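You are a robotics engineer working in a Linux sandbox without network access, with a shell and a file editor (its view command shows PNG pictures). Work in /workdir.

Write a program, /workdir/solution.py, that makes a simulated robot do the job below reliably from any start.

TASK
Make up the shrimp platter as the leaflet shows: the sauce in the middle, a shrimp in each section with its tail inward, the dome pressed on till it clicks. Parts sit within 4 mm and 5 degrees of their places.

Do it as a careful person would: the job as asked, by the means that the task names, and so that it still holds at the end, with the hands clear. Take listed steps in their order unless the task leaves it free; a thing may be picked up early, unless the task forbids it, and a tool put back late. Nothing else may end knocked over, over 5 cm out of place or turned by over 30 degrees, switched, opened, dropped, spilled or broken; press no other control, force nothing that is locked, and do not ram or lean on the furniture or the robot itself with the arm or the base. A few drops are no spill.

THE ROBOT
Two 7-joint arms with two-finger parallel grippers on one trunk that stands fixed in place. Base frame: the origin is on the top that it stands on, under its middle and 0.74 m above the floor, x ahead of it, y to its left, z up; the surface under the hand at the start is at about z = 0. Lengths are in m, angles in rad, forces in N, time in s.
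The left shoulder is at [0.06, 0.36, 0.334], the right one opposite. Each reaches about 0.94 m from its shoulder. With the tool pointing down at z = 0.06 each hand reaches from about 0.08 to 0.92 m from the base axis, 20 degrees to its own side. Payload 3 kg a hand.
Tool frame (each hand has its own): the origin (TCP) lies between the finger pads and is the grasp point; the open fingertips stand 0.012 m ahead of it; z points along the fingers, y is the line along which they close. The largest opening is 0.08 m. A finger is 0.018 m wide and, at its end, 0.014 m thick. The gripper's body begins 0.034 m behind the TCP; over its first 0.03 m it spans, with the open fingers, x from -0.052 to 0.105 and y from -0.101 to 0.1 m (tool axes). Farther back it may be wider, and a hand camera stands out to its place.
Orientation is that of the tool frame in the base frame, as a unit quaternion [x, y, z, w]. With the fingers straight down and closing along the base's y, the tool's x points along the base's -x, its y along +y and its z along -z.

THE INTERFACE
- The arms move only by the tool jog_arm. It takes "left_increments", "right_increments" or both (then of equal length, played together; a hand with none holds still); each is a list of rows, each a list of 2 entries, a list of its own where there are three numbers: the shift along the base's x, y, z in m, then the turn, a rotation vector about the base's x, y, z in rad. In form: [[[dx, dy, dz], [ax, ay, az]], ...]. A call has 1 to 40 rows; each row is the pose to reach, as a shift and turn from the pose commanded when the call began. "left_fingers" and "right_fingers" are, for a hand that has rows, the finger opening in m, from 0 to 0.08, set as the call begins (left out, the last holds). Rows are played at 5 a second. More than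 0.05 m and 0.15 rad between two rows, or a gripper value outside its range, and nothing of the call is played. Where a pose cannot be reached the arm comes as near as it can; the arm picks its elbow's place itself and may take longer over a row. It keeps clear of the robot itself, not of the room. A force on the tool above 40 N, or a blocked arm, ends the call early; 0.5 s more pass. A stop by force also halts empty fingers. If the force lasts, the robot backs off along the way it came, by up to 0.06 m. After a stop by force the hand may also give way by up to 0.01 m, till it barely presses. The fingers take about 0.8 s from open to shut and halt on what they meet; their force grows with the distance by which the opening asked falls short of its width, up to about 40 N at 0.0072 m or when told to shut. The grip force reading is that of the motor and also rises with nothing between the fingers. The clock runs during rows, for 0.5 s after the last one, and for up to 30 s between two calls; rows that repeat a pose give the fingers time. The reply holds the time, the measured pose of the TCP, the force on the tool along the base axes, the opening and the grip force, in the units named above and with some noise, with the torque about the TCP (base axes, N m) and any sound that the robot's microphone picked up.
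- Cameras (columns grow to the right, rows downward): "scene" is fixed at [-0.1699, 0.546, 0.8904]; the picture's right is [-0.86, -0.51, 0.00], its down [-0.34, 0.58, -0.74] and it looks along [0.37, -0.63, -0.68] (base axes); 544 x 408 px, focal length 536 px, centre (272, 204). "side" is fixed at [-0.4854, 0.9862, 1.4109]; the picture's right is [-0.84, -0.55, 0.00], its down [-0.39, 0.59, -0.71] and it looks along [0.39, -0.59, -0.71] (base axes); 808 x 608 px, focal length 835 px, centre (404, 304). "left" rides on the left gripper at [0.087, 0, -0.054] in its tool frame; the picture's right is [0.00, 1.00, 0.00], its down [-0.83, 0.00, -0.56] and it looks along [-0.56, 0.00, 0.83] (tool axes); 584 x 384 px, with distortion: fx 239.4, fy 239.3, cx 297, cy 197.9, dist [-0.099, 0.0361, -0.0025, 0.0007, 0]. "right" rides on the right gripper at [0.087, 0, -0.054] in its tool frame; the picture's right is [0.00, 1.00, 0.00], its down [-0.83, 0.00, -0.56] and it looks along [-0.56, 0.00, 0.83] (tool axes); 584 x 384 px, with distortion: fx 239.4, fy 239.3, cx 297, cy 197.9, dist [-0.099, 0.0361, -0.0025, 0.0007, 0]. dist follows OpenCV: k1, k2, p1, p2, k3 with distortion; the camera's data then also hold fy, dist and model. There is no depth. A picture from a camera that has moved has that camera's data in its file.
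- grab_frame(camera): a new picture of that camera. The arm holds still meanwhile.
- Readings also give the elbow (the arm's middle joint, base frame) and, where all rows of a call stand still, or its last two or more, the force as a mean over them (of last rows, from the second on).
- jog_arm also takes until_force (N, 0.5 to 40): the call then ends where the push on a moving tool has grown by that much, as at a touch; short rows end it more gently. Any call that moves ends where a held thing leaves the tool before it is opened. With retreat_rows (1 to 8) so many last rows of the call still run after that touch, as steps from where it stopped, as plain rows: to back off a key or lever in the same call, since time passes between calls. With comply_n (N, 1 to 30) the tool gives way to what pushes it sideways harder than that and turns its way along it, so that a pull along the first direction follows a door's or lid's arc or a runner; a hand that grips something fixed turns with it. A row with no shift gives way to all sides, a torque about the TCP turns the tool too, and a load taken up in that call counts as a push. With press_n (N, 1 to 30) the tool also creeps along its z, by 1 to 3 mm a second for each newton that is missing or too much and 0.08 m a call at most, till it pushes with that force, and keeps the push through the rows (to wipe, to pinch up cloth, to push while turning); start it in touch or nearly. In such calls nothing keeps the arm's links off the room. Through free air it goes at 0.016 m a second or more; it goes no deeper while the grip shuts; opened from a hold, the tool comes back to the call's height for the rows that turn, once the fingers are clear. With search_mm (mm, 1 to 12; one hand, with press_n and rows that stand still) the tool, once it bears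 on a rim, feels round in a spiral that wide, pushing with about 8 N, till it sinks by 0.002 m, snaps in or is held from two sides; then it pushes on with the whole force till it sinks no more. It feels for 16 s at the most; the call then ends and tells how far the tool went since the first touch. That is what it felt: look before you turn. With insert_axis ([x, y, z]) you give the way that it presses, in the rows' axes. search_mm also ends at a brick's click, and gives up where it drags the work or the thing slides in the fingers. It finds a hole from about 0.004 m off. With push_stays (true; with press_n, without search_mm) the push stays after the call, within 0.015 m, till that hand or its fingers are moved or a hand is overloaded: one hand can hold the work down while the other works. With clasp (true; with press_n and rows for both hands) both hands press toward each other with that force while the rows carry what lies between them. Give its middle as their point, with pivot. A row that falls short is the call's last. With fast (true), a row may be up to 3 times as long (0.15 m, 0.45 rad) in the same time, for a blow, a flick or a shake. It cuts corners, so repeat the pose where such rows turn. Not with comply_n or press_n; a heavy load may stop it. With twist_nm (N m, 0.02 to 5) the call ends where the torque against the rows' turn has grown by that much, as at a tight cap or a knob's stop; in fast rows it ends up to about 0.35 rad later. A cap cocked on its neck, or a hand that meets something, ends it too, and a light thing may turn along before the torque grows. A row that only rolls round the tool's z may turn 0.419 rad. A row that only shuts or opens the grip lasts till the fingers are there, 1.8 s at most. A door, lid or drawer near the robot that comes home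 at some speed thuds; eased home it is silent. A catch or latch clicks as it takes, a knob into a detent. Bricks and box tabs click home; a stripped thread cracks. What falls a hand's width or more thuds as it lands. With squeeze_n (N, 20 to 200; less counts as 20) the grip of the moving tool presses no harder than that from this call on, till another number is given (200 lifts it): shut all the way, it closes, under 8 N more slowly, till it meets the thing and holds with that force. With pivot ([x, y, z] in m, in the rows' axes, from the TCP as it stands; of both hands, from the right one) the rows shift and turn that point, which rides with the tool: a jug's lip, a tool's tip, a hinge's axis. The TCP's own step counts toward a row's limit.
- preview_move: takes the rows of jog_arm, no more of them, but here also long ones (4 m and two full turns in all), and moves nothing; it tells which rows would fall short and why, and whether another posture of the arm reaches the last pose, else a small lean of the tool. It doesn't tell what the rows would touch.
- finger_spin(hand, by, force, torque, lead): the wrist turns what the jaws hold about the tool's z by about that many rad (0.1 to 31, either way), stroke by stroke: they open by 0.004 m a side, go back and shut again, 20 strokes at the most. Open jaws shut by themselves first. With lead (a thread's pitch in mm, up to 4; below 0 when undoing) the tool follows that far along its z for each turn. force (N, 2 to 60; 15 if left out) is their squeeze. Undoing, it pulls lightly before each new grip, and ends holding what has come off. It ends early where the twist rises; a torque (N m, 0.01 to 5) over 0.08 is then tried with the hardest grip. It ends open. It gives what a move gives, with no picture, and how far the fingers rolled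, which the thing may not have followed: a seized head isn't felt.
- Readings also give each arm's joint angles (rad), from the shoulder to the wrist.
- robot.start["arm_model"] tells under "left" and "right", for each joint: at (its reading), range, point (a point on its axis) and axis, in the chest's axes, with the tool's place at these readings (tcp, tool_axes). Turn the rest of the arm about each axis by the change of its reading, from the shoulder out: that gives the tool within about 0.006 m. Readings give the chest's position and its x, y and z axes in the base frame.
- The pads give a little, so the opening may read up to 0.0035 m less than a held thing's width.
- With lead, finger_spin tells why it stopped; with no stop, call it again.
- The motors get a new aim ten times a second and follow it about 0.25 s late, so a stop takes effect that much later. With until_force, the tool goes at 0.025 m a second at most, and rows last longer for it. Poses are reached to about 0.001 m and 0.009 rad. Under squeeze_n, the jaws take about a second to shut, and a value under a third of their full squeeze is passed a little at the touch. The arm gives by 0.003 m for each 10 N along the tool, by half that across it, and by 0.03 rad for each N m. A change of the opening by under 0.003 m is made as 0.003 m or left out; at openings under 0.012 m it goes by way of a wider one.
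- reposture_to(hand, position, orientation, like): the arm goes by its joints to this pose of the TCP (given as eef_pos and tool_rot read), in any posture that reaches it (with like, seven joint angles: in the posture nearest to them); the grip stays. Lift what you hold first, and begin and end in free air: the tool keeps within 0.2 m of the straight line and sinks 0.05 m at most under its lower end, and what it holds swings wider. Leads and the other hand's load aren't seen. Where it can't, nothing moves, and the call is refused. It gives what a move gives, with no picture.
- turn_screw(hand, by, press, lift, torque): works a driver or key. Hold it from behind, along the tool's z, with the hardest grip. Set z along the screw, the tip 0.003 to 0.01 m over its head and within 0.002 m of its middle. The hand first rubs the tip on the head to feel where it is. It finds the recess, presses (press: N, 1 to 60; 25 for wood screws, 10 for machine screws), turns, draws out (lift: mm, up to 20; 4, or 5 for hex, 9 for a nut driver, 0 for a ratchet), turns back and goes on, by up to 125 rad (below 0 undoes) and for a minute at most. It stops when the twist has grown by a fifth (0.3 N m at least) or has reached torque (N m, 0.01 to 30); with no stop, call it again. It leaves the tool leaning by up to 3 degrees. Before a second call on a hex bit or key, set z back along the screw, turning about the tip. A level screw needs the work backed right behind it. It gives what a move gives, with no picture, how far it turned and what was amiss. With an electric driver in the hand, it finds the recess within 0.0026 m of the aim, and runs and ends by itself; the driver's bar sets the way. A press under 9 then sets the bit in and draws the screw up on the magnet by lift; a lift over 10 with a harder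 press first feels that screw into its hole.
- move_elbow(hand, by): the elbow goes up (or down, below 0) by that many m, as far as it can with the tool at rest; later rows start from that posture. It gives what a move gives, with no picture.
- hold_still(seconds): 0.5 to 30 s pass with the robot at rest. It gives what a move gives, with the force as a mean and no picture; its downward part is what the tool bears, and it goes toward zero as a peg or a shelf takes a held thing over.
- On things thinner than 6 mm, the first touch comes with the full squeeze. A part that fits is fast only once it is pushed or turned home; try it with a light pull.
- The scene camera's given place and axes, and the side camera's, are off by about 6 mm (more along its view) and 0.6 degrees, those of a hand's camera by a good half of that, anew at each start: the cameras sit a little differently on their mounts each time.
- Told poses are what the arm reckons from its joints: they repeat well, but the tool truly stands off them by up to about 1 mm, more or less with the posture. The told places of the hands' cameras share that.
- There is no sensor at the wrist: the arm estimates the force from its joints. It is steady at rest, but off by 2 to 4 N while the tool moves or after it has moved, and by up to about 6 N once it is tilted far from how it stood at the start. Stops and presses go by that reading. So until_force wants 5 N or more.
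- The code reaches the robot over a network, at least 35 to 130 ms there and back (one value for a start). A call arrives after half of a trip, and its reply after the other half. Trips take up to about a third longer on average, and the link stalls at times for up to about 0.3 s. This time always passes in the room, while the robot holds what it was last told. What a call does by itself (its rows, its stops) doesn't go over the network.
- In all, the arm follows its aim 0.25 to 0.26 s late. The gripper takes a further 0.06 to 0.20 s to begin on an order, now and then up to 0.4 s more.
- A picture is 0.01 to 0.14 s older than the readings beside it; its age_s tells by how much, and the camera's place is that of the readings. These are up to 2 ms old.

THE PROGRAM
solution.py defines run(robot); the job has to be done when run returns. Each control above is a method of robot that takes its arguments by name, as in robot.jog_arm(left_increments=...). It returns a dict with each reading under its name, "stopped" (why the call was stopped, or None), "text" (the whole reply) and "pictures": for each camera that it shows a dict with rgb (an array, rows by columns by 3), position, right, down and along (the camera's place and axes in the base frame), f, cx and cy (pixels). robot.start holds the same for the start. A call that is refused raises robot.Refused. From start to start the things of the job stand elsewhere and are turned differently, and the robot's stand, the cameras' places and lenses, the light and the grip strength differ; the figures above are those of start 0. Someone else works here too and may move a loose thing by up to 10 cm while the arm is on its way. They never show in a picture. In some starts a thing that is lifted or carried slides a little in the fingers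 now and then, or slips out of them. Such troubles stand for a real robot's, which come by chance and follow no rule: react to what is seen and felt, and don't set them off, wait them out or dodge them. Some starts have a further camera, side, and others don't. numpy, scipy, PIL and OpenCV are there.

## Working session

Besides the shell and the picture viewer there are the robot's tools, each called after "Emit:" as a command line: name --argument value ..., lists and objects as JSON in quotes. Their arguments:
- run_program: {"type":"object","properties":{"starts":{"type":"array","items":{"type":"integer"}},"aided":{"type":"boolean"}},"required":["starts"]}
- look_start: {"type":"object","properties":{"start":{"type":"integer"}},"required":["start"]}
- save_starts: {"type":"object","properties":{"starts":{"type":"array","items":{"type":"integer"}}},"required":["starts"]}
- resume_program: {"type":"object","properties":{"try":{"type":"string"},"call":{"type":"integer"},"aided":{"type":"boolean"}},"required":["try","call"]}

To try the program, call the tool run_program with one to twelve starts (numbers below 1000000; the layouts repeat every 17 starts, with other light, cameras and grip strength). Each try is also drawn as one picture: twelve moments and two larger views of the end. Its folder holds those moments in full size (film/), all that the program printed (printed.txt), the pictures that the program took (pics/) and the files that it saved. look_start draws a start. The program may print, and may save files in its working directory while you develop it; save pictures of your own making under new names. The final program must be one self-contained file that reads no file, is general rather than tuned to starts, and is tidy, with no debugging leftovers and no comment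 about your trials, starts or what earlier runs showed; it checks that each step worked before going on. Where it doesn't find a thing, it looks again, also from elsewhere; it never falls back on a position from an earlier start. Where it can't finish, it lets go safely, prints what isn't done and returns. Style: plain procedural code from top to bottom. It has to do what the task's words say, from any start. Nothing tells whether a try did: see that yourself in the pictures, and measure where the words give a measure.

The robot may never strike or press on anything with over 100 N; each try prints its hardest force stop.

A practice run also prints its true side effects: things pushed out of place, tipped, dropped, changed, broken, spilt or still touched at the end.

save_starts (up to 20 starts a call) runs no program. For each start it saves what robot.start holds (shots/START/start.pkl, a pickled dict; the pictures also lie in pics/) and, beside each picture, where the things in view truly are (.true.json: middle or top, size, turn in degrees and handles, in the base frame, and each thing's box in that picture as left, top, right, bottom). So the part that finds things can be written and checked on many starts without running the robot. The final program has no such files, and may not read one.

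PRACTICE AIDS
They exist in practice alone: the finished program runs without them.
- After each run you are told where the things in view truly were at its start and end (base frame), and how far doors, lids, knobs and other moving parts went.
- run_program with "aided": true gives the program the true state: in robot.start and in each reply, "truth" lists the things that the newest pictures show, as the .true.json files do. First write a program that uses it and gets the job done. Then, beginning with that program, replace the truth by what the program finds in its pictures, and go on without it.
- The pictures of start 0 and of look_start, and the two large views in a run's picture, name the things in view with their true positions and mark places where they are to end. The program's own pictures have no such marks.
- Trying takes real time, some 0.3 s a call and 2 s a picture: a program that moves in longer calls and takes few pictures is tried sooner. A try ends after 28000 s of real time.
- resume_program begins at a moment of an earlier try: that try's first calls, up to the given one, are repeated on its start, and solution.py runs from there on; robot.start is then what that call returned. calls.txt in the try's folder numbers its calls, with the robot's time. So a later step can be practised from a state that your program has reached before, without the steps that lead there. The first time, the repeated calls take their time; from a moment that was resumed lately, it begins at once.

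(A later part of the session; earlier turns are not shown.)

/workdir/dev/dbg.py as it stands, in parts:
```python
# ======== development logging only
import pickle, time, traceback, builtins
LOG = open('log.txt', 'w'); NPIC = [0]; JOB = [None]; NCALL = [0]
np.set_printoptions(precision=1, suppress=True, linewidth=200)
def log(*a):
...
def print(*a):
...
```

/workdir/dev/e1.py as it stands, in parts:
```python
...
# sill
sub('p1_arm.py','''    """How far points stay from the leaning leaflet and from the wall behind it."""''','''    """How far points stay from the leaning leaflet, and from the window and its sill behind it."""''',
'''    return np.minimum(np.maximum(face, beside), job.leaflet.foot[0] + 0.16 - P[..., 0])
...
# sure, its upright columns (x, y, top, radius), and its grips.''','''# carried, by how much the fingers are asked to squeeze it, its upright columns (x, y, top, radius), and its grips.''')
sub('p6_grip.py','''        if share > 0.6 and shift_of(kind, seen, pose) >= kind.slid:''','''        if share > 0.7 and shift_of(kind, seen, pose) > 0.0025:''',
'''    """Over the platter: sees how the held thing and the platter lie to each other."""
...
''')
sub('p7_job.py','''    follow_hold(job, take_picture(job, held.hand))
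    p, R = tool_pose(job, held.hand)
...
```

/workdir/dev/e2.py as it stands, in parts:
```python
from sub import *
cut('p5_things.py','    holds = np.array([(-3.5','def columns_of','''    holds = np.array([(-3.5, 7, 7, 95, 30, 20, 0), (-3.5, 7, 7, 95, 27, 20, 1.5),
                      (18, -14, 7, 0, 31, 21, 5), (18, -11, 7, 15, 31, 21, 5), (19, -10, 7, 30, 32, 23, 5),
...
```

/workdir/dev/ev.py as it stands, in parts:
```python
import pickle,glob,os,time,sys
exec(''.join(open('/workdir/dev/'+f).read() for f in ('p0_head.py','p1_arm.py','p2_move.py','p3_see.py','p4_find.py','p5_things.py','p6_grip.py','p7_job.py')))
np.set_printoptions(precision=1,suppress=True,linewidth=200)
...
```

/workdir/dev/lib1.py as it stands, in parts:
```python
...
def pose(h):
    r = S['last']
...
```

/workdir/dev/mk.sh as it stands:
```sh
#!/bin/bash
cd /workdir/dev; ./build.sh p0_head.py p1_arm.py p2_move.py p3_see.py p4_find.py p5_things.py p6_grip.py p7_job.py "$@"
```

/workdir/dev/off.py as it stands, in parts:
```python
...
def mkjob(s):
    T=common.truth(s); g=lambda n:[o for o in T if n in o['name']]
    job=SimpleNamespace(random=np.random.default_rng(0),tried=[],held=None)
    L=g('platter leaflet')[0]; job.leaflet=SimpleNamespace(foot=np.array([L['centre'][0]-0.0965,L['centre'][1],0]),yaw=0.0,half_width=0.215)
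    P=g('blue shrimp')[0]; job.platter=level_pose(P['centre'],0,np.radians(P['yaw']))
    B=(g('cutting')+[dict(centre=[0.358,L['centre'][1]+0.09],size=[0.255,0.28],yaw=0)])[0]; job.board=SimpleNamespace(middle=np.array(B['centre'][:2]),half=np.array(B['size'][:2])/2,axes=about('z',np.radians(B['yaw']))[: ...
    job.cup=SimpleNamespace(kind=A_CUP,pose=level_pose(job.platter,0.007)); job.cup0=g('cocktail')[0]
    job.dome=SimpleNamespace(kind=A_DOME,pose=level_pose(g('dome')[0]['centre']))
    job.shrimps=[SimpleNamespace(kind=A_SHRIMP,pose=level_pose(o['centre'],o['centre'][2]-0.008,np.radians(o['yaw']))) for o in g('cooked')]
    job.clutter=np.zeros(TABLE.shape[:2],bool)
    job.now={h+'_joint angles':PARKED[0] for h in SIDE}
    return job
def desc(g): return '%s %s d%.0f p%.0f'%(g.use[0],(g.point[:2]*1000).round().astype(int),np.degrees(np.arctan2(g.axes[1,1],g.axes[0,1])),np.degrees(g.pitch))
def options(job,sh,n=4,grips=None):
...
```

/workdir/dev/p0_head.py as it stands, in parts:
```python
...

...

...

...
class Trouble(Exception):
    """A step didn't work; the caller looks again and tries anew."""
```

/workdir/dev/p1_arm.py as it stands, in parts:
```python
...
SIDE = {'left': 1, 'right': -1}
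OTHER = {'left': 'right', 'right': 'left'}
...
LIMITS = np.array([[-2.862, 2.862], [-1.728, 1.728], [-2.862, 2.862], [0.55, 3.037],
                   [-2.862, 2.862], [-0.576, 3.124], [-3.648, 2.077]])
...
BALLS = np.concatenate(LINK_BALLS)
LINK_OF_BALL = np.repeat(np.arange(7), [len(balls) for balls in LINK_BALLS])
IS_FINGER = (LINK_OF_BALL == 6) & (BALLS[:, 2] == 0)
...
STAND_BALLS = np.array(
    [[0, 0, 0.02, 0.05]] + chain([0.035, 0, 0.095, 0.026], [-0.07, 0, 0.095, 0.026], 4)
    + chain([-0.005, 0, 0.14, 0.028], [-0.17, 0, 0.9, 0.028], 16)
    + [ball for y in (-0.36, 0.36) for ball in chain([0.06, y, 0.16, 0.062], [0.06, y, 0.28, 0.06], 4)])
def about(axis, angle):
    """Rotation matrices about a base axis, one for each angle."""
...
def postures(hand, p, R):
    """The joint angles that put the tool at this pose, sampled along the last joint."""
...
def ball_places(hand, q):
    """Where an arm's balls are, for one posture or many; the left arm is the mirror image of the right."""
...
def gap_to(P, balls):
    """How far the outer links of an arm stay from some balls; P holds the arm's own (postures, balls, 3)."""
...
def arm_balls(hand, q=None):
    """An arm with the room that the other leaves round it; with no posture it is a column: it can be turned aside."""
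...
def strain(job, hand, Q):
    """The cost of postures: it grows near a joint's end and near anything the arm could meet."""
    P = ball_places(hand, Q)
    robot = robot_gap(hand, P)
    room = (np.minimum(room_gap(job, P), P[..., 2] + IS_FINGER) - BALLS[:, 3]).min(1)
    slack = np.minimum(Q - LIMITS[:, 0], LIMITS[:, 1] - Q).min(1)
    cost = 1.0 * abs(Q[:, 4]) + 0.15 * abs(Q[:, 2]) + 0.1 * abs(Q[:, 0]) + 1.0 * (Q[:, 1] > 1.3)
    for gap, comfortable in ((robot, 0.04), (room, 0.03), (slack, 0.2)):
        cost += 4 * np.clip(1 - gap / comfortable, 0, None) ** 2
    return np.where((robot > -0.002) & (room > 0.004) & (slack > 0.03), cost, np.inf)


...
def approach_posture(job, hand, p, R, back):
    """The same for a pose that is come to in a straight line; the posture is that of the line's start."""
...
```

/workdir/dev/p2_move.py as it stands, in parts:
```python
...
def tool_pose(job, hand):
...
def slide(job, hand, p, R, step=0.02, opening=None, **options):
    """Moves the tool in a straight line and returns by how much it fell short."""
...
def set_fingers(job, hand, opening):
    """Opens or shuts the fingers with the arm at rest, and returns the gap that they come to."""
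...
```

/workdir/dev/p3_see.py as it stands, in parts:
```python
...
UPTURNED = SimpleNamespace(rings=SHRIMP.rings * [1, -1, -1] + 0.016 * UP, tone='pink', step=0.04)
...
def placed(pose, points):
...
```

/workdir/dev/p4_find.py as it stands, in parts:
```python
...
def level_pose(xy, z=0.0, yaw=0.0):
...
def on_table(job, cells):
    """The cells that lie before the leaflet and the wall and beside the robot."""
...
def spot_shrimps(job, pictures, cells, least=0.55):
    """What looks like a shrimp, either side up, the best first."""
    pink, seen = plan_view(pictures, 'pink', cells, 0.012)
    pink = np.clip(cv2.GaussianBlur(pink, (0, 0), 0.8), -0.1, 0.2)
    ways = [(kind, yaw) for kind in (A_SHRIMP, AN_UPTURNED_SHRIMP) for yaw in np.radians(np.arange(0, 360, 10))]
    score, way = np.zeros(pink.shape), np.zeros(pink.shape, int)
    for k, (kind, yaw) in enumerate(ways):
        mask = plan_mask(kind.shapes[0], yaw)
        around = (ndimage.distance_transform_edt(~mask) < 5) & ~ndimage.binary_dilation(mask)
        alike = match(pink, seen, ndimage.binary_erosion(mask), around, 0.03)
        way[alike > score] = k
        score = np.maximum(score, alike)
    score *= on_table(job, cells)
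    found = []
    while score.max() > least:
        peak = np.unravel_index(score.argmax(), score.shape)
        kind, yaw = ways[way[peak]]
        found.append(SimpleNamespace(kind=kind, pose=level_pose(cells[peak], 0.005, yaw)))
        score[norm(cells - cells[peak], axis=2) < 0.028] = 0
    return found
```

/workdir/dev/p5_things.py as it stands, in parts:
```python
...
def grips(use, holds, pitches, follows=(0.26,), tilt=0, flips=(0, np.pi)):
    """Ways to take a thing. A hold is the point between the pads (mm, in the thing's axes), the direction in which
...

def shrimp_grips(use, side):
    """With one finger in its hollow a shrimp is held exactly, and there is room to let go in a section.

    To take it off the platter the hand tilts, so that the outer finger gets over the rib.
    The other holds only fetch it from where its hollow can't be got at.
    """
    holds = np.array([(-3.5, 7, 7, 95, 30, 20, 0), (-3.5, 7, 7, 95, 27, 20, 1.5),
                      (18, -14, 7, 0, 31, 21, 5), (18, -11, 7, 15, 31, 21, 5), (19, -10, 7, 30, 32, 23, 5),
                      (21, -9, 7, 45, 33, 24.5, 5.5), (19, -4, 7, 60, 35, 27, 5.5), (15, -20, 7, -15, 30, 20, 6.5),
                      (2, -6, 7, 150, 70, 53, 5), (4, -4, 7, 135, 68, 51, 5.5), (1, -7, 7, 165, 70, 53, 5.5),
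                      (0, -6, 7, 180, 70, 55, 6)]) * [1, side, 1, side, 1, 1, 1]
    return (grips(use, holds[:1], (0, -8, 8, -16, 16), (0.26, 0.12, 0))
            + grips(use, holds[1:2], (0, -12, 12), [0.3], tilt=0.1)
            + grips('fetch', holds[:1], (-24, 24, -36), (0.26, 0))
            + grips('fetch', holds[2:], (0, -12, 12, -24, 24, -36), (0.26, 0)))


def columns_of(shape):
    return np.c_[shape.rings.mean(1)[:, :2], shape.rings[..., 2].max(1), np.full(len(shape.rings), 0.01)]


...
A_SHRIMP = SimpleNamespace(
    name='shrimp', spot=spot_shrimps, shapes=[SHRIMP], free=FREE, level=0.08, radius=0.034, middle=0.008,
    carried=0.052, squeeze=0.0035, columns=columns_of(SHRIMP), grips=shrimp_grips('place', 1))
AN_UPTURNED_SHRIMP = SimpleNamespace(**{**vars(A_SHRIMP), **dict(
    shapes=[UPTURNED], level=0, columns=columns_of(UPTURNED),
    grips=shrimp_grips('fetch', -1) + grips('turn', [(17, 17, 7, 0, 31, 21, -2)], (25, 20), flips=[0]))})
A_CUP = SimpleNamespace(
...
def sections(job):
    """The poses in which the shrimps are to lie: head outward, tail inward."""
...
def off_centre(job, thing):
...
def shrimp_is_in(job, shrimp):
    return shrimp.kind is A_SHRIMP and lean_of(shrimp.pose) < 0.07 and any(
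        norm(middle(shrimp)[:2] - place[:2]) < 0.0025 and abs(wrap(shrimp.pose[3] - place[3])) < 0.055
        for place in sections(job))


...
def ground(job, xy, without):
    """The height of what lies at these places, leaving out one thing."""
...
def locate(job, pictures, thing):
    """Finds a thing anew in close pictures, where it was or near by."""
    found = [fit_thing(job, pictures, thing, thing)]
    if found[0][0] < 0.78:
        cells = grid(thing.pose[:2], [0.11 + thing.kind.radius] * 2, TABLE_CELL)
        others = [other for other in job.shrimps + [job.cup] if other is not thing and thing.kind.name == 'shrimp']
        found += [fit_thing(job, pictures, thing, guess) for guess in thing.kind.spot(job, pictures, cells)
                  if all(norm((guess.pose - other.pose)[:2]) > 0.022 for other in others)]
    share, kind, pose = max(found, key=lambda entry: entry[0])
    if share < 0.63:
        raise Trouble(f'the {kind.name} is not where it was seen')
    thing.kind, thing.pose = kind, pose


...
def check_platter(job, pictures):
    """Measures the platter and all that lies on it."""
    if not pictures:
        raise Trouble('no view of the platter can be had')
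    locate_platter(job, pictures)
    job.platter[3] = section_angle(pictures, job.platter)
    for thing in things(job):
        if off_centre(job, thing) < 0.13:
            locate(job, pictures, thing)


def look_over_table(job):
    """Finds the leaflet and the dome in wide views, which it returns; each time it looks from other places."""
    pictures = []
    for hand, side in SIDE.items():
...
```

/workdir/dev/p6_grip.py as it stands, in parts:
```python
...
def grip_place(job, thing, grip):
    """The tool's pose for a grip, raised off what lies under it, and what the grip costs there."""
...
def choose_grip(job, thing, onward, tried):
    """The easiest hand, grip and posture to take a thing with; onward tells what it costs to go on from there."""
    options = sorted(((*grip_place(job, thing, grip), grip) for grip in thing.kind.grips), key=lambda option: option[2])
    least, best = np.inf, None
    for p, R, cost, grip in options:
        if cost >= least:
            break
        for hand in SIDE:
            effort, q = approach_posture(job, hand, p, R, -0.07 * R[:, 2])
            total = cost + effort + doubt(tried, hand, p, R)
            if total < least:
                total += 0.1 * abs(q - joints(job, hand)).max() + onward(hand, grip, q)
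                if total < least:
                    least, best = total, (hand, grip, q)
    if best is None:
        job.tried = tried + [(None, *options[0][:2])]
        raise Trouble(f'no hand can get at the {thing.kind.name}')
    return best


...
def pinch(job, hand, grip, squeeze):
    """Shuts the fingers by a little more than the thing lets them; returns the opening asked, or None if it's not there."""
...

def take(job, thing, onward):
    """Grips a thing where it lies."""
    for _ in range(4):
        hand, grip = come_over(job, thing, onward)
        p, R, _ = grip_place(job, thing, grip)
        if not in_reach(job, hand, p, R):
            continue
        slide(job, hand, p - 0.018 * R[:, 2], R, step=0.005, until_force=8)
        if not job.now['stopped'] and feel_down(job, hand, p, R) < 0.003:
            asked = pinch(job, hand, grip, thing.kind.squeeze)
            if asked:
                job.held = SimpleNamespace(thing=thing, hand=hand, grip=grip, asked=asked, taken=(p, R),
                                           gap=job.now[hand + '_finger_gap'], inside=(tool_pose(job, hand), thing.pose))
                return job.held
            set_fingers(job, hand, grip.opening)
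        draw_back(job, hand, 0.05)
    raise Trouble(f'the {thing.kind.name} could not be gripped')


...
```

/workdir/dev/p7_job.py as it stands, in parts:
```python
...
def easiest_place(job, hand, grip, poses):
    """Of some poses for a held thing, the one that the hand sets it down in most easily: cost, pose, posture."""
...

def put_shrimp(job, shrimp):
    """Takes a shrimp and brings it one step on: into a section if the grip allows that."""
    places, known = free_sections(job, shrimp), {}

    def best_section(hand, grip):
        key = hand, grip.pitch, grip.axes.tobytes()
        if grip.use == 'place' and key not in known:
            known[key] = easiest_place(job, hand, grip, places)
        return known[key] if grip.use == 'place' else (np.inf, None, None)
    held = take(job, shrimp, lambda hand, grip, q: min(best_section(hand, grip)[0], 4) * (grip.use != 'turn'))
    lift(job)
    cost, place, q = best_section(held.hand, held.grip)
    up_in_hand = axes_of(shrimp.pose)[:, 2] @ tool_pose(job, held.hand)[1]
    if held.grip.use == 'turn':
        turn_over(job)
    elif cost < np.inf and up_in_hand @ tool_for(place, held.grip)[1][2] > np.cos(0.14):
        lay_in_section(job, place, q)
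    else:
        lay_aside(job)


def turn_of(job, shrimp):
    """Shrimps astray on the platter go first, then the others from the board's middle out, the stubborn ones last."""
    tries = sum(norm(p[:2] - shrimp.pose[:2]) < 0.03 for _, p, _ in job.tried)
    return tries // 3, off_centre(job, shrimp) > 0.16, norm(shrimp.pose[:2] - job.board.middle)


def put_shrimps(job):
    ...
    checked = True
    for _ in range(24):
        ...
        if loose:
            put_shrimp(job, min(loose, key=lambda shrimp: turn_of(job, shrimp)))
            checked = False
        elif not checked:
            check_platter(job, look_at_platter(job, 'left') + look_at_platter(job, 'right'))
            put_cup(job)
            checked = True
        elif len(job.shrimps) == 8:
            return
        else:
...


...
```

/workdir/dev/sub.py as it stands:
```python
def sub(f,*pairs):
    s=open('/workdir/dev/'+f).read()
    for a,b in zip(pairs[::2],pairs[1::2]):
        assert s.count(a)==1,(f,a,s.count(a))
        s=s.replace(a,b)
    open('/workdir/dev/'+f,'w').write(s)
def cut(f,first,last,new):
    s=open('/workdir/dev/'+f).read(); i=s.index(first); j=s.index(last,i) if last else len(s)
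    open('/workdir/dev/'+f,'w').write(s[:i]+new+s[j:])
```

```bash
cd /workdir/dev; cat > t1.py <<'EOF'
from off import *
def parts(job,h,Q):
    P=ball_places(h,Q); r=BALLS[:,3]; o=LINK_OF_BALL>=2
    b=np.hypot(P[...,0]-.06,abs(P[...,1])-.36)-.1; f=np.where(P[...,2]>.145,np.hypot(np.maximum(b,0),P[...,2]-.145),b)-r
    return dict(mast=gap_to(P,STAND_BALLS[5:21]),brk=gap_to(P,STAND_BALLS[:5]),col=gap_to(P,STAND_BALLS[21:]),oth=gap_to(P,arm_balls(OTHER[h])),foot=f[:,o&~IS_FINGER].min(1),fing=f[:,IS_FINGER].min(1),tab=(P[...,2]+IS_FINGER-r).min(1),slack=np.minimum(Q-LIMITS[:,0],LIMITS[:,1]-Q).min(1)/10)
for s,xy in((7,(.038,-.233)),(4,(.065,-.223))):
    job=mkjob(s); sh=min(job.shrimps,key=lambda a:norm(a.pose[:2]-xy)); out=[]
    for g in sh.kind.grips:
        if g.follow!=.26: continue
        p,R,c=grip_place(job,sh,g)
        for h in SIDE:
            Q=postures(h,p,R)
            if len(Q):
                d=parts(job,h,Q); m=np.min(list(d.values()),0); k=m.argmax()
                out.append((-m[k],h[0],desc(g),'%.1f'%c,' '.join('%s %.0f'%(n,v[k]*1000) for n,v in d.items() if v[k]<.03),str(Q[k])))
    out.sort()
    for o in out[:7]: print(s,*o[1:])
EOF
python3 t1.py
```

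```text
7 r f [ 0 -6] d-0 p24 inf mast 10 brk 18 foot 2 fing 5 tab 10 slack 15 [ 1.2  0.6  0.5  2.7  2.7 -0.3  0.8]
7 l f [ 0 -6] d-0 p24 inf col 22 oth 7 foot 2 fing 5 tab 10 slack 8 [ 1.   1.   0.8  1.9  1.6 -0.5 -2.1]
7 r f [21 -9] d45 p24 8.6 mast -0 foot -8 fing -7 tab 12 slack 22 [ 2.3  0.6 -0.5  2.7 -2.6 -0.3 -0.9]
7 l f [21 -9] d45 p24 8.6 mast 19 col 23 oth 15 foot -8 fing -7 tab 12 slack 1 [ 1.5  0.9  0.4  1.7  1.9 -0.6 -1.4]
7 r f [ 19 -10] d30 p24 8.1 mast 9 foot -9 fing 3 tab 12 slack 1 [ 2.   0.6 -0.3  2.7 -2.9 -0.3 -0.5]
7 l f [ 19 -10] d30 p24 8.1 oth 24 foot -9 fing 3 tab 12 slack 3 [ 1.3  0.9  0.6  1.8  1.7 -0.5 -1.5]
7 r f [ 1 -7] d-15 p24 8.6 foot -10 fing -5 tab 12 slack 16 [ 1.4  0.5 -0.1  2.7 -2.7 -0.3 -0.2]
4 r f [ 0 -6] d-0 p24 inf mast 11 brk 27 foot 9 fing 25 tab 10 slack 10 [ 1.2  0.6  0.3  2.7  2.8 -0.4  0.5]
4 l f [ 0 -6] d-0 p24 inf mast 21 foot 9 fing 25 tab 10 slack 21 [ 1.7  0.8 -0.4  1.9 -1.6 -0.4  1.5]
4 r f [ 1 -7] d-15 p24 8.6 foot 8 fing 14 tab 12 slack 10 [ 1.   0.6  0.4  2.7  2.8 -0.4  0.7]
4 l f [ 1 -7] d-15 p24 8.6 mast 22 foot 8 fing 14 tab 12 slack 9 [-1.5 -0.8  2.8  1.8 -1.8 -0.5  1.4]
4 r f [ 18 -11] d15 p24 8.1 foot 4 fing 13 tab 12 slack 4 [-1.3 -0.6  2.8  2.7 -2.8 -0.4 -0.5]
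4 l f [ 18 -11] d15 p24 8.1 mast 5 foot 4 fing 13 tab 12 slack 16 [ 1.9  0.8 -0.5  1.9 -1.7 -0.3  1.9]
4 r f [ 19 -10] d30 p24 8.1 mast 5 brk 10 foot 3 fing 4 tab 12 slack 20 [ 1.6  0.5  0.2  2.7  2.7 -0.3  0.3]
```

```bash
cd /workdir/dev; cat > e3.py <<'EOF'
from sub import *
sub('p0_head.py','''    """A step didn't work; the caller looks again and tries anew."""
''','''    """A step didn't work; the caller looks again and tries anew."""


class OutOfReach(Trouble):
    """No hand can get at a thing as it lies now."""
''')
cut('p5_things.py','def shrimp_grips','def columns_of','''def shrimp_grips(use, side):
    """With one finger in its hollow a shrimp is held exactly, and there is room to let go in a section.

    To take it off the platter the hand tilts, so that the outer finger gets over the rib. Holds on its head or over
    its length only fetch it from where that can't be done; out of a corner, one finger drags it by its hollow.
    """
    mirror = np.array([1, side, 1, side, 1, 1, 1])
    hollow, over_rib = mirror * [[(-3.5, 7, 7, 95, 30, 20, 0)], [(-3.5, 7, 7, 95, 27, 20, 1.5)]]
    others = mirror * [(18, -14, 7, 0, 31, 21, 5.3), (18, -11, 7, 15, 31, 21, 5), (19, -10, 7, 30, 32, 23, 5),
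                       (21, -9, 7, 45, 33, 24.5, 5.5), (19, -4, 7, 60, 35, 27, 5.5), (2, -6, 7, 150, 70, 53, 5),
                       (4, -4, 7, 135, 68, 51, 5.5), (1, -7, 7, 165, 70, 53, 6), (0, -6, 7, 180, 70, 55, 7)]
    hooks = mirror * [(-4 + out * np.cos(turn), -12 + out * np.sin(turn), 7, np.degrees(turn), 36, 36, 7)
                      for turn in (-0.4, 0, 0.4) for out in (-25, 25)]
    return (grips(use, hollow, (0, -8, 8, -16, 16), (0.26, 0.12, 0)) + grips(use, over_rib, (0, -12, 12), [0.3], 0.1)
            + grips('fetch', hollow, (-24, 24, -36), (0.26, 0))
            + grips('fetch', others, (0, -12, 12, -24, 24, -36), (0.26, 0)) + grips('drag', hooks, (12, 22), [0]))


''')
sub('p5_things.py',"name='shrimp', spot","name='shrimp', side=1, spot","    shapes=[UPTURNED], level=0,","    side=-1, shapes=[UPTURNED], level=0,",
"[(17, 17, 7, 0, 31, 21, -2)]","[(18, 14, 7, 0, 31, 21, -2)]",
'''    return shrimp.kind is A_SHRIMP and lean_of''','''    return shrimp.measured and shrimp.kind is A_SHRIMP and lean_of''',
'''    if share < 0.63:
        raise Trouble(f'the {kind.name} is not where it was seen')
''','''    thing.measured = share > 0.63
    if not thing.measured:
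        raise Trouble(f'the {kind.name} is not where it was seen')
''',
'''    """Measures the platter and all that lies on it."""''','''    """Measures the platter and all that lies on it; a shrimp that is hidden under another is left for later."""''',
'''        if off_centre(job, thing) < 0.13:
            locate(job, pictures, thing)
''','''        try:
            if off_centre(job, thing) < 0.13:
                locate(job, pictures, thing)
        except Trouble:
            if thing.kind.name != 'shrimp':
                raise
''')
sub('p4_find.py',"SimpleNamespace(kind=kind, pose=level_pose(cells[peak], 0.005, yaw))","SimpleNamespace(kind=kind, pose=level_pose(cells[peak], 0.005, yaw), measured=False)")
sub('p6_grip.py','''        job.tried = tried + [(None, *options[0][:2])]
        raise Trouble(f'no hand can get at the {thing.kind.name}')''','''        job.tried = tried + [(None, thing.pose[:3], np.eye(3))] * 3
        raise OutOfReach(f'no hand can get at the {thing.kind.name}')''',
'''def take(job, thing, onward):
    """Grips a thing where it lies."""
''','''def drag_way(shrimp):
    return 0.04 * shrimp.kind.side * about('z', shrimp.pose[3])[:, 1]


def drag(job, hand, shrimp):
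    """Pulls a shrimp along the table by the finger in its hollow."""
    p, R = tool_pose(job, hand)
    slide(job, hand, p + drag_way(shrimp), R, step=0.004, until_force=8)
    shrimp.pose = level_pose(shrimp.pose[:3] + 0.85 * (tool_pose(job, hand)[0] - p), *shrimp.pose[2:4])


def take(job, thing, onward):
    """Grips a thing where it lies."""
''','''            asked = pinch(job, hand, grip, thing.kind.squeeze)
            if asked:
''','''            if grip.use == 'drag':
                drag(job, hand, thing)
            elif asked := pinch(job, hand, grip, thing.kind.squeeze):
''','''                return job.held
            set_fingers(job, hand, grip.opening)
''','''                return job.held
            else:
                set_fingers(job, hand, grip.opening)
''')
sub('p7_job.py','''        return known[key] if grip.use == 'place' else (np.inf, None, None)
    held = take(job, shrimp, lambda hand, grip, q: min(best_section(hand, grip)[0], 4) * (grip.use != 'turn'))
''','''        return known[key] if grip.use == 'place' else (np.inf, None, None)

    def onward(hand, grip, q):
        if grip.use == 'drag' and not can_be_dragged(job, shrimp):
            return np.inf
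        return min(best_section(hand, grip)[0], 4) * (grip.use != 'turn')
    held = take(job, shrimp, onward)
''','''def put_shrimp(job, shrimp):''','''def can_be_dragged(job, shrimp):
    ahead = placed(shrimp.pose, shrimp.kind.columns[:, :3]) + drag_way(shrimp)
    return (off_centre(job, shrimp) > 0.15 and on_table(job, ahead[None, :, :2]).all()
            and ground(job, ahead[:, :2], shrimp).max() < shrimp.pose[2] + 0.003)


def put_shrimp(job, shrimp):''',
'''    return tries // 3, off_centre(job, shrimp) > 0.16, norm(shrimp.pose[:2] - job.board.middle)''',
'''    astray = shrimp.measured and off_centre(job, shrimp) < 0.16
    return tries // 3, not astray, off_centre(job, shrimp) < 0.16, norm(shrimp.pose[:2] - job.board.middle)''',
'''            put_shrimp(job, min(loose, key=lambda shrimp: turn_of(job, shrimp)))
            checked = False
''','''            checked = False
            try:
                put_shrimp(job, min(loose, key=lambda shrimp: turn_of(job, shrimp)))
            except OutOfReach:
                if len(loose) == 1:
                    raise
''')
sub('off.py',"np.radians(o['yaw']))) for o in g('cooked')]","np.radians(o['yaw'])),measured=True) for o in g('cooked')]")
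EOF
python3 e3.py; cat > t1.py <<'EOF'
from off import *
for s,xy in((7,(.038,-.233)),(4,(.065,-.223)),(3,(.034,-.186)),(16,(.116,-.026))):
    job=mkjob(s); sh=min(job.shrimps,key=lambda a:norm(a.pose[:2]-xy))
    for rep in range(3):
        o=options(job,sh); print(s,sh.pose[:2]*1000,len(job.shrimps),can_be_dragged(job,sh),' | '.join('%.1f %s %s gap %s'%(c,h[0],d,gp) for c,h,d,gp,q in o[:4]))
        if rep==0: job.shrimps=[sh]
        else: sh.pose[:3]+=.85*drag_way(sh)
EOF
python3 t1.py; python3 --version
```

```text
7 [  38. -233.] 8 True 17.2 l d [-29 -12] d0 p22 gap 0 | 17.8 l d [-27 -22] d23 p22 gap 0 | 19.5 r d [-29 -12] d0 p22 gap 0
7 [  38. -233.] 1 True 17.2 l d [-29 -12] d0 p22 gap 0 | 17.7 l f [ 0 -6] d-0 p24 gap 2 | 17.8 l d [-27 -22] d23 p22 gap 0 | 19.5 r d [-29 -12] d0 p22 gap 0
7 [  46.2 -200. ] 1 True 10.8 l f [ 18 -11] d15 p12 gap 8 | 10.8 l f [ 19 -10] d30 p12 gap 9 | 10.9 l f [ 18 -14] d0 p12 gap 6 | 11.1 l f [ 0 -6] d-0 p0 gap 6
4 [  65. -223.] 8 True 13.5 l f [ 2 -6] d-30 p24 gap 3 | 13.9 l d [19 -2] d23 p12 gap -1 | 14.2 l f [ 1 -7] d-15 p24 gap 8 | 14.8 l d [19 -2] d23 p22 gap 10
4 [  65. -223.] 1 True 13.5 l f [ 2 -6] d-30 p24 gap 3 | 13.9 l d [19 -2] d23 p12 gap -1 | 14.2 l f [ 1 -7] d-15 p24 gap 8 | 14.8 l d [19 -2] d23 p22 gap 10
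4 [  69.7 -189.3] 1 True 8.3 l f [ 18 -11] d15 p0 gap 10 | 8.3 l f [ 2 -6] d-30 p12 gap 19 | 8.4 l f [ 1 -7] d-15 p0 gap 15 | 8.8 l f [ 18 -11] d15 p12 gap 23
3 [  34. -186.] 8 True 7.7 l f [ 19 -10] d-150 p0 gap 32 | 8.0 l f [ 18 -11] d-165 p0 gap 27 | 8.4 l f [ 18 -14] d180 p0 gap 29 | 8.9 l f [21 -9] d-135 p0 gap 22
3 [  34. -186.] 1 True 7.7 l f [ 19 -10] d-150 p0 gap 32 | 8.0 l f [ 18 -11] d-165 p0 gap 27 | 8.4 l f [ 18 -14] d180 p0 gap 29 | 8.9 l f [21 -9] d-135 p0 gap 22
3 [  26.4 -219.1] 1 False 8.7 l f [ 18 -11] d-165 p0 gap 14 | 9.0 l f [ 19 -10] d-150 p0 gap 12 | 9.3 l f [21 -9] d-135 p0 gap 13 | 9.6 l f [ 18 -14] d180 p0 gap 10
16 [116. -26.] 8 True 6.7 l f [-4  7] d95 p-36 gap 18 | 7.0 l f [-4  7] d95 p-24 gap 3 | 8.0 l f [ 2 -6] d-30 p12 gap 20 | 8.2 l f [ 18 -14] d0 p12 gap 23
16 [116. -26.] 1 True 6.7 l f [-4  7] d95 p-36 gap 18 | 7.0 l f [-4  7] d95 p-24 gap 3 | 8.0 l f [ 2 -6] d-30 p12 gap 20 | 8.2 l f [ 18 -14] d0 p12 gap 23
16 [150.  -26.6] 1 True 4.1 l p [-4  7] d95 p-16 gap 13 | 4.2 l p [-4  7] d-85 p8 gap 5 | 4.2 l p [-4  7] d95 p-8 gap 5 | 4.2 l p [-4  7] d-85 p16 gap 13
Python 3.13.15
```

```bash
cd /workdir/dev; cat > t1.py <<'EOF'
from off import *
def parts(job,h,Q):
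    P=ball_places(h,Q); r=BALLS[:,3]; o=LINK_OF_BALL>=2
    b=np.hypot(P[...,0]-.06,abs(P[...,1])-.36)-.1; f=np.where(P[...,2]>.145,np.hypot(np.maximum(b,0),P[...,2]-.145),b)-r
    return dict(mast=gap_to(P,STAND_BALLS[5:21]),brk=gap_to(P,STAND_BALLS[:5]),col=gap_to(P,STAND_BALLS[21:]),oth=gap_to(P,arm_balls(OTHER[h])),foot=f[:,o&~IS_FINGER].min(1),fing=f[:,IS_FINGER].min(1),tab=(P[...,2]+IS_FINGER-r).min(1),slack=np.minimum(Q-LIMITS[:,0],LIMITS[:,1]-Q).min(1)/10)
for s,xy in((7,(.038,-.233)),(4,(.065,-.223))):
    job=mkjob(s); sh=min(job.shrimps,key=lambda a:norm(a.pose[:2]-xy)); out=[]; job.shrimps=[sh]
    hooks=[(-4 + out * np.cos(turn), -12 + out * np.sin(turn), 7, np.degrees(turn), 36, 36, 7) for turn in (-0.2, 0,.2, 0.4) for out in (-25, 25)]
    for g in grips('drag',hooks,(12,16,20,24),[0]):
        p,R,c=grip_place(job,sh,g)
        for h in SIDE:
            Q=postures(h,p,R)
            if len(Q):
                d=parts(job,h,Q); m=np.min(list(d.values()),0); k=m.argmax()
                out.append((-m[k],h[0],desc(g),'%.1f'%c,' '.join('%s %.0f'%(n,v[k]*1000) for n,v in d.items() if v[k]<.03),str(Q[k]),'%.1f'%approach_posture(job,h,p,R,-.07*R[:,2])[0]))
    out.sort()
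    for o in out[:9]: print(s,*o[1:])
EOF
python3 t1.py
```

```text
7 r d [-29 -17] d11 p24 10.1 mast 13 foot 7 fing 10 tab 12 slack 9 [ 1.8  0.6 -0.1  2.7 -2.8 -0.3 -0.2] inf
7 l d [-29 -17] d11 p24 10.1 mast 20 foot 7 fing 10 tab 12 slack 18 [ 1.4  0.9  0.5  1.8  1.7 -0.4 -1.8] 6.6
7 r d [-29 -17] d11 p20 9.5 mast 20 foot 3 fing 9 tab 19 slack 4 [ 1.8  0.5 -0.1  2.7 -2.8 -0.3 -0.1] inf
7 l d [-29 -17] d11 p20 9.5 mast 25 foot 3 fing 9 tab 19 [ 1.   0.8  0.6  2.  -1.5  0.3  1.1] 6.8
7 r d [-27 -22] d23 p24 10.1 mast 3 foot 3 fing 12 tab 12 slack 9 [ 2.4  0.6 -0.7  2.8 -2.2 -0.5 -1. ] inf
7 l d [-27 -22] d23 p24 10.1 mast 19 foot 3 fing 12 tab 12 slack 5 [-1.8 -0.9 -2.6  1.8  1.7 -0.5 -1.6] 7.9
7 r d [-29 -12] d0 p24 10.1 foot 3 fing 7 tab 12 slack 17 [ 1.7  0.5 -0.1  2.7 -2.7 -0.3 -0.2] inf
7 l d [-29 -12] d0 p24 10.1 mast 4 foot 3 fing 7 tab 12 slack 18 [ 1.9  0.8 -0.4  1.9 -1.7 -0.4  1.6] 7.2
7 r d [-29 -17] d11 p16 8.8 mast 2 foot -1 fing 8 tab 25 slack 4 [-1.6 -0.5 -2.8  2.8  2.8 -0.2  0.7] 9.0
4 l d [19 -2] d23 p24 10.1 mast 12 oth 21 foot 12 fing 16 tab 12 slack 13 [ 1.8  0.8 -0.3  1.7 -2.7 -0.3 -3.2] 5.1
4 l d [-29  -7] d-11 p24 10.1 foot 15 fing 15 tab 12 slack 12 [ 1.5  0.8 -0.   1.8 -2.4 -0.3  2. ] 5.8
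4 r d [19 -2] d23 p24 10.1 mast 13 foot 12 fing 16 tab 12 slack 15 [ 2.2  0.7 -0.7  2.7 -2.4 -0.4 -1.1] inf
4 r d [-29  -7] d-11 p24 10.1 foot 15 fing 15 tab 12 slack 13 [ 1.5  0.6 -0.1  2.7 -2.7 -0.4 -0.2] inf
4 r d [-29  -7] d-11 p20 9.5 foot 10 fing 14 tab 19 slack 22 [ 1.6  0.5 -0.2  2.7 -2.6 -0.3 -0.3] 7.4
4 l d [-29  -7] d-11 p20 9.5 mast 11 foot 10 fing 14 tab 19 slack 14 [ 1.7  0.8 -0.3  1.7 -2.2 -0.4  1.9] 5.7
4 r d [-29 -12] d0 p24 10.1 foot 10 fing 17 tab 12 slack 10 [ 1.7  0.6 -0.2  2.7 -2.8 -0.4 -0.3] inf
4 l d [-29 -12] d0 p24 10.1 foot 10 fing 17 tab 12 slack 27 [ 1.3  0.8  0.5  1.9  1.7 -0.3 -1.9] 5.8
4 r d [19 -2] d23 p20 9.5 foot 8 fing 15 tab 19 slack 9 [ 1.9  0.5 -0.4  2.7 -2.8 -0.3 -0.7] 7.9
```

```bash
cd /workdir/dev; cat > e4.py <<'EOF'
from sub import *
sub('p5_things.py','-12 + out * np.sin(turn)','-11 + out * np.sin(turn)','for turn in (-0.4, 0, 0.4) for out','for turn in (-0.4, -0.2, 0, 0.2, 0.4) for out',"hooks, (12, 22), [0]","hooks, (12, 24), [0]", "np.degrees(turn), 36, 36, 7)","np.degrees(turn), 36, 36, 6.5)")
sub('p1_arm.py','((robot, 0.04), (room, 0.03), (slack, 0.2))','((robot, 0.04), (robot, 0.012), (room, 0.03), (slack, 0.2))','(robot > -0.002)','(robot > 0.001)')
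sub('dbg.py','import pickle, time, traceback, builtins\n','import pickle, time, traceback, builtins\nROUNDS = 5\n')
EOF
python3 e4.py; cat > t1.py <<'EOF'
from off import *
for s,xy in((7,(.038,-.233)),(4,(.065,-.223))):
    job=mkjob(s); sh=min(job.shrimps,key=lambda a:norm(a.pose[:2]-xy))
    for rep in range(3):
        o=options(job,sh); print(s,sh.pose[:2]*1000,len(job.shrimps),can_be_dragged(job,sh),' | '.join('%.1f %s %s gap %s'%(c,h[0],d,gp) for c,h,d,gp,q in o[:4]))
        if rep==0: job.shrimps=[sh]
        else: sh.pose[:3]+=.85*drag_way(sh)
# sections
for s in range(17):
    job=mkjob(s); job.shrimps=[]; out=[]
    G=[g for g in A_SHRIMP.grips if g.use=='place' and g.follow==.26]
    for pl in sections(job):
        r=[(easiest_place(job,h,g,[pl])[0]+g.cost,h[0],round(np.degrees(g.pitch))) for g in G for h in SIDE]
        n0=sum(c<np.inf for c,h,p in r if p==0)
        c,h,p=min(r); out.append('%.1f%s%d/%d'%(c,h,p,n0))
    print(s,' '.join(out))
EOF
python3 t1.py
```

```text
7 [  38. -233.] 8 True 16.5 l d [-29 -16] d11 p24 gap 8 | 18.7 l d [-29 -11] d0 p24 gap 4 | 19.4 l d [-27 -21] d23 p24 gap 3
7 [  38. -233.] 1 True 16.5 l d [-29 -16] d11 p24 gap 8 | 18.7 l d [-29 -11] d0 p24 gap 4 | 19.4 l d [-27 -21] d23 p24 gap 3 | 21.1 l f [ 0 -6] d-0 p24 gap 2
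7 [  46.2 -200. ] 1 True 10.9 l f [ 19 -10] d30 p12 gap 10 | 11.2 l d [19 -1] d23 p12 gap 18 | 11.2 l f [ 18 -11] d15 p12 gap 8 | 11.6 l d [21 -6] d11 p12 gap 12
4 [  65. -223.] 8 True 14.6 l f [ 1 -7] d-15 p24 gap 8 | 14.7 l d [19 -1] d23 p24 gap 13 | 15.3 l d [-29 -11] d0 p24 gap 11 | 15.6 l d [-29  -6] d-11 p24 gap 16
4 [  65. -223.] 1 True 14.6 l f [ 1 -7] d-15 p24 gap 8 | 14.7 l d [19 -1] d23 p24 gap 13 | 15.3 l d [-29 -11] d0 p24 gap 11 | 15.6 l d [-29  -6] d-11 p24 gap 16
4 [  69.7 -189.3] 1 True 8.3 l f [ 2 -6] d-30 p12 gap 19 | 8.4 l f [ 18 -11] d15 p0 gap 10 | 8.4 l f [ 1 -7] d-15 p0 gap 15 | 8.8 l f [ 18 -11] d15 p12 gap 23
0 0.3r0/4 0.2l0/4 0.2l0/4 0.2l0/4 0.3r0/2 0.3r0/4 0.3r0/4 0.3r0/4
1 0.2l0/4 0.2l0/4 0.2l0/4 0.5l0/4 0.2l0/4 3.3l8/0 1.2l8/2 2.3r-16/2
2 0.3r0/4 0.3r0/2 0.3r0/2 0.3r0/4 0.2r0/4 0.2r0/4 0.2r0/4 0.2l0/4
3 1.6r0/2 0.7r0/1 1.4r-8/2 0.3r0/2 0.3r0/3 0.3r0/4 0.3r0/4 0.3r0/2
4 0.3l0/4 0.2l0/4 0.2l0/4 0.2r0/4 0.2r0/4 0.3r0/4 0.3r0/4 0.3r0/4
5 0.2r0/4 0.2r0/4 0.2r0/4 0.2l0/4 0.2r0/2 0.3r0/2 0.3r0/4 0.3r0/4
6 0.3r0/4 0.3l0/4 0.2r0/4 0.2r0/4 0.3r0/2 0.3r0/2 0.3r0/2 0.3r0/4
7 0.3l0/4 0.2l0/4 0.2r0/4 0.2r0/4 0.3r0/2 0.3r0/2 0.3r0/2 0.3r0/4
8 0.3r0/3 0.2r0/4 0.2l0/4 0.3r0/4 0.3r0/2 0.8r0/2 0.3r0/2 0.3r0/2
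9 0.2r0/4 0.2r0/4 0.2l0/4 0.2l0/4 0.3r0/2 0.5r0/2 0.3r0/2 0.3r0/2
10 0.3r0/4 0.2l0/4 0.2r0/4 0.2r0/4 0.3r0/4 0.3r0/4 0.3r0/4 0.3l0/4
11 0.2r0/4 0.2l0/4 0.2l0/4 0.2l0/2 0.3l0/1 0.3r0/2 0.3r0/2 0.3r0/4
12 0.3r0/2 0.3r0/4 0.3r0/4 0.3r0/4 0.3r0/4 0.3r0/2 0.3r0/1 0.3r0/1
13 0.3r0/4 0.2r0/4 0.2l0/4 0.3r0/4 0.3r0/1 0.3r0/3 0.3r0/4 0.3r0/4
14 0.3l0/4 0.2r0/4 0.2r0/4 0.2r0/4 0.2r0/2 0.3r0/2 0.3r0/2 0.3r0/4
15 0.2r0/4 0.2r0/4 0.2l0/4 0.3r0/4 0.3r0/2 1.0r0/1 0.5r0/2 0.3r0/3
16 0.2r0/4 0.2l0/4 0.2r0/4 0.2l0/4 0.3r0/3 0.3r0/2 0.3r0/4 0.3r0/4
```

```bash
cd /workdir/dev; ./mk.sh dbg.py; python3 -c "import ast;ast.parse(open('../solution.py').read())"
```

```text
(no output)
```

Emit:
run_program --starts '[7,4,1]' --aided true

```text
start 7: the program ran to its end; ended at 996 s after 729 calls; force stops 0; side effects: none; picture: runs/022_start7/film.png
truly, at the start (base frame, m): blue shrimp platter middle [0.323, 0.133, 0.012], turned -91.0 degrees; cocktail sauce cup middle [0.44, -0.128, 0.026], turned 96.0 degrees; cooked shrimp middle [0.252, -0.144, 0.016], turned -146.0 degrees; cooked shrimp middle [0.052, -0.107, 0.008], turned 101.0 degrees; cooked shrimp middle [0.038, -0.233, 0.008], turned -14.0 degrees; cooked shrimp middle [0.297, -0.058, 0.016], turned -141.0 degrees; cooked shrimp middle [0.356, -0.167, 0.016], turned -108.0 degrees; cooked shrimp middle [0.345, -0.245, 0.016], turned -150.0 degrees; cooked shrimp middle [0.419, -0.329, 0.008], turned -37.0 degrees; cooked shrimp middle [0.453, -0.206, 0.014], turned -99.0 degrees; clear platter dome middle [0.413, 0.483, 0.042], turned -135.0 degrees; shrimp platter leaflet middle [0.59, -0.249, 0.133], turned -89.0 degrees; chicken piece middle [0.317, -0.36, 0.02], turned -97.0 degrees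; chicken piece middle [0.317, -0.421, 0.02], turned -71.0 degrees; blue cutting board middle [0.308, -0.16, 0.004], turned -90.0 degrees; small glass lid middle [0.478, -0.575, 0.026], turned -90.0 degrees
truly, at the end (base frame, m): blue shrimp platter middle [0.323, 0.133, 0.012], turned -91.0 degrees; cocktail sauce cup middle [0.323, 0.133, 0.025], turned 51.0 degrees; cooked shrimp middle [0.41, 0.135, 0.015], turned 0.0 degrees; cooked shrimp middle [0.26, 0.194, 0.015], turned 134.0 degrees; cooked shrimp middle [0.038, -0.233, 0.008], turned -14.0 degrees; cooked shrimp middle [0.324, 0.048, 0.015], turned -90.0 degrees; cooked shrimp middle [0.385, 0.073, 0.015], turned -45.0 degrees; cooked shrimp middle [0.383, 0.196, 0.015], turned 44.0 degrees; cooked shrimp middle [0.322, 0.22, 0.015], turned 87.0 degrees; cooked shrimp middle [0.236, 0.132, 0.015], turned 178.0 degrees; clear platter dome middle [0.413, 0.483, 0.042], turned -135.0 degrees; sausage piece middle [0.195, -0.36, 0.02], turned -106.0 degrees; blue cutting board middle [0.308, -0.16, 0.004], turned -90.0 degrees; sausage piece middle [0.195, -0.421, 0.02], turned -91.0 degrees; celery piece middle [0.256, -0.36, 0.017], turned -75.0 degrees; celery piece middle [0.256, -0.421, 0.017], turned -94.0 degrees
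truly, parts that move: third window sash turns from 0 (shut) to 80 (open) degrees: 0 at the start, 0 to 0 on the way, 0 at the end
the shrimp is not where it was seen; looking again
the arm is blocked; looking again
the shrimp could not be gripped; looking again
the shrimp could not be gripped; looking again
the shrimp could not be gripped; looking again
Not done: 1 of the sections lack a shrimp that lies right; the dome is not pressed home
VERDICT  cup 0.0 z25 1.5/1/0 1.3/0/0 378.0/122/0 1.8/1/0 1.0/1/0 1.7/0/0 0.6/-2/0 0.6/-1/0 dome 361.4 z42
calls 725 pics 134 time 996 cpu 91

start 4: the program ran to its end; ended at 863 s after 628 calls; force stops 0; side effects: none; picture: runs/022_start4/film.png
truly, at the start (base frame, m): blue shrimp platter middle [0.38, 0.084, 0.012], turned -88.0 degrees; cocktail sauce cup middle [0.435, -0.203, 0.026], turned 7.0 degrees; cooked shrimp middle [0.262, -0.098, 0.016], turned 16.0 degrees; cooked shrimp middle [0.121, -0.106, 0.008], turned 14.0 degrees; cooked shrimp middle [0.268, -0.291, 0.016], turned 5.0 degrees; cooked shrimp middle [0.376, -0.119, 0.016], turned -142.0 degrees; cooked shrimp middle [0.489, -0.394, 0.008], turned 30.0 degrees; cooked shrimp middle [0.359, -0.291, 0.016], turned -10.0 degrees; cooked shrimp middle [0.065, -0.223, 0.008], turned -8.0 degrees; cooked shrimp middle [0.492, -0.28, 0.016], turned -168.0 degrees; clear platter dome middle [0.322, 0.418, 0.042], turned -69.0 degrees; shrimp platter leaflet middle [0.647, -0.303, 0.133], turned -89.0 degrees; chicken piece middle [0.367, -0.41, 0.02], turned -97.0 degrees; chicken piece middle [0.367, -0.471, 0.02], turned -71.0 degrees; blue cutting board middle [0.358, -0.21, 0.004], turned -90.0 degrees; celery piece middle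 [0.306, -0.41, 0.017], turned -75.0 degrees
truly, at the end (base frame, m): blue shrimp platter middle [0.381, 0.084, 0.012], turned -88.0 degrees; cocktail sauce cup middle [0.382, 0.085, 0.025], turned -172.0 degrees; cooked shrimp middle [0.324, 0.019, 0.015], turned -134.0 degrees; cooked shrimp middle [0.295, 0.08, 0.015], turned -179.0 degrees; cooked shrimp middle [0.445, 0.026, 0.015], turned -45.0 degrees; cooked shrimp middle [0.439, 0.15, 0.015], turned 45.0 degrees; cooked shrimp middle [0.316, 0.142, 0.015], turned 138.0 degrees; cooked shrimp middle [0.467, 0.09, 0.015], turned 4.0 degrees; cooked shrimp middle [0.386, -0.001, 0.015], turned -87.0 degrees; cooked shrimp middle [0.375, 0.171, 0.015], turned 91.0 degrees; clear platter dome middle [0.381, 0.084, 0.056], turned -69.0 degrees; blue cutting board middle [0.358, -0.21, 0.004], turned -90.0 degrees
truly, parts that move: small cooker dial turns from 0 (shut) to 180 (open) degrees: 0 at the start, 0 to 0 on the way, 0 at the end; third window sash turns from 0 (shut) to 80 (open) degrees: 0 at the start, 0 to 0 on the way, 0 at the end
the shrimp has slipped out of the fingers; looking again
The shrimp platter is made up and its dome has clicked home.
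VERDICT  cup 1.4 z25 0.7/-1/0 1.2/-1/0 0.8/-2/0 1.3/-2/0 0.4/1/0 1.1/2/0 1.6/1/0 1.1/-1/0 dome 0.0 z56
calls 628 pics 101 time 863 cpu 55

start 1: the program ran to its end; ended at 1033 s after 726 calls; force stops 0; side effects: none; picture: runs/022_start1/film.png
truly, at the start (base frame, m): blue shrimp platter middle [0.538, 0.191, 0.012], turned 92.0 degrees; cocktail sauce cup middle [0.448, -0.027, 0.026], turned -90.0 degrees; cooked shrimp middle [0.252, 0.267, 0.008], turned -2.0 degrees; cooked shrimp middle [0.101, -0.021, 0.008], turned 129.0 degrees; cooked shrimp middle [0.22, -0.239, 0.013], turned 175.0 degrees; cooked shrimp middle [0.35, 0.2, 0.008], turned 110.0 degrees; cooked shrimp middle [0.515, -0.139, 0.012], turned -89.0 degrees; cooked shrimp middle [0.479, -0.252, 0.012], turned 173.0 degrees; cooked shrimp middle [0.277, 0.097, 0.008], turned -113.0 degrees; cooked shrimp middle [0.358, -0.182, 0.016], turned -110.0 degrees; clear platter dome middle [0.284, 0.488, 0.042], turned 84.0 degrees; shrimp platter leaflet middle [0.651, -0.191, 0.133], turned -91.0 degrees; blue cutting board middle [0.358, -0.11, 0.004], turned -90.0 degrees
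truly, at the end (base frame, m): blue shrimp platter middle [0.538, 0.19, 0.012], turned 92.0 degrees; cocktail sauce cup middle [0.54, 0.189, 0.025], turned 90.0 degrees; cooked shrimp middle [0.604, 0.131, 0.015], turned -44.0 degrees; cooked shrimp middle [0.626, 0.195, 0.015], turned 0.0 degrees; cooked shrimp middle [0.453, 0.184, 0.015], turned -177.0 degrees; cooked shrimp middle [0.598, 0.254, 0.015], turned 46.0 degrees; cooked shrimp middle [0.545, 0.103, 0.015], turned -87.0 degrees; cooked shrimp middle [0.482, 0.126, 0.015], turned -131.0 degrees; cooked shrimp middle [0.474, 0.247, 0.015], turned 135.0 degrees; cooked shrimp middle [0.535, 0.275, 0.015], turned 94.0 degrees; clear platter dome middle [0.538, 0.19, 0.056], turned 16.0 degrees; blue cutting board middle [0.358, -0.11, 0.004], turned -90.0 degrees; shrimp platter leaflet middle [0.651, -0.191, 0.133], turned -91.0 degrees
truly, parts that move: third window sash turns from 0 (shut) to 80 (open) degrees: 0 at the start, 0 to 0 on the way, 0 at the end
the platter is not where it was seen; looking again
The shrimp platter is made up and its dome has clicked home.
VERDICT  cup 2.2 z25 1.8/-1/0 1.4/-2/0 1.9/1/0 2.5/-1/0 2.0/1/0 1.8/2/0 1.0/-2/0 2.6/2/0 dome 0.0 z56
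calls 722 pics 110 time 1033 cpu 65
```

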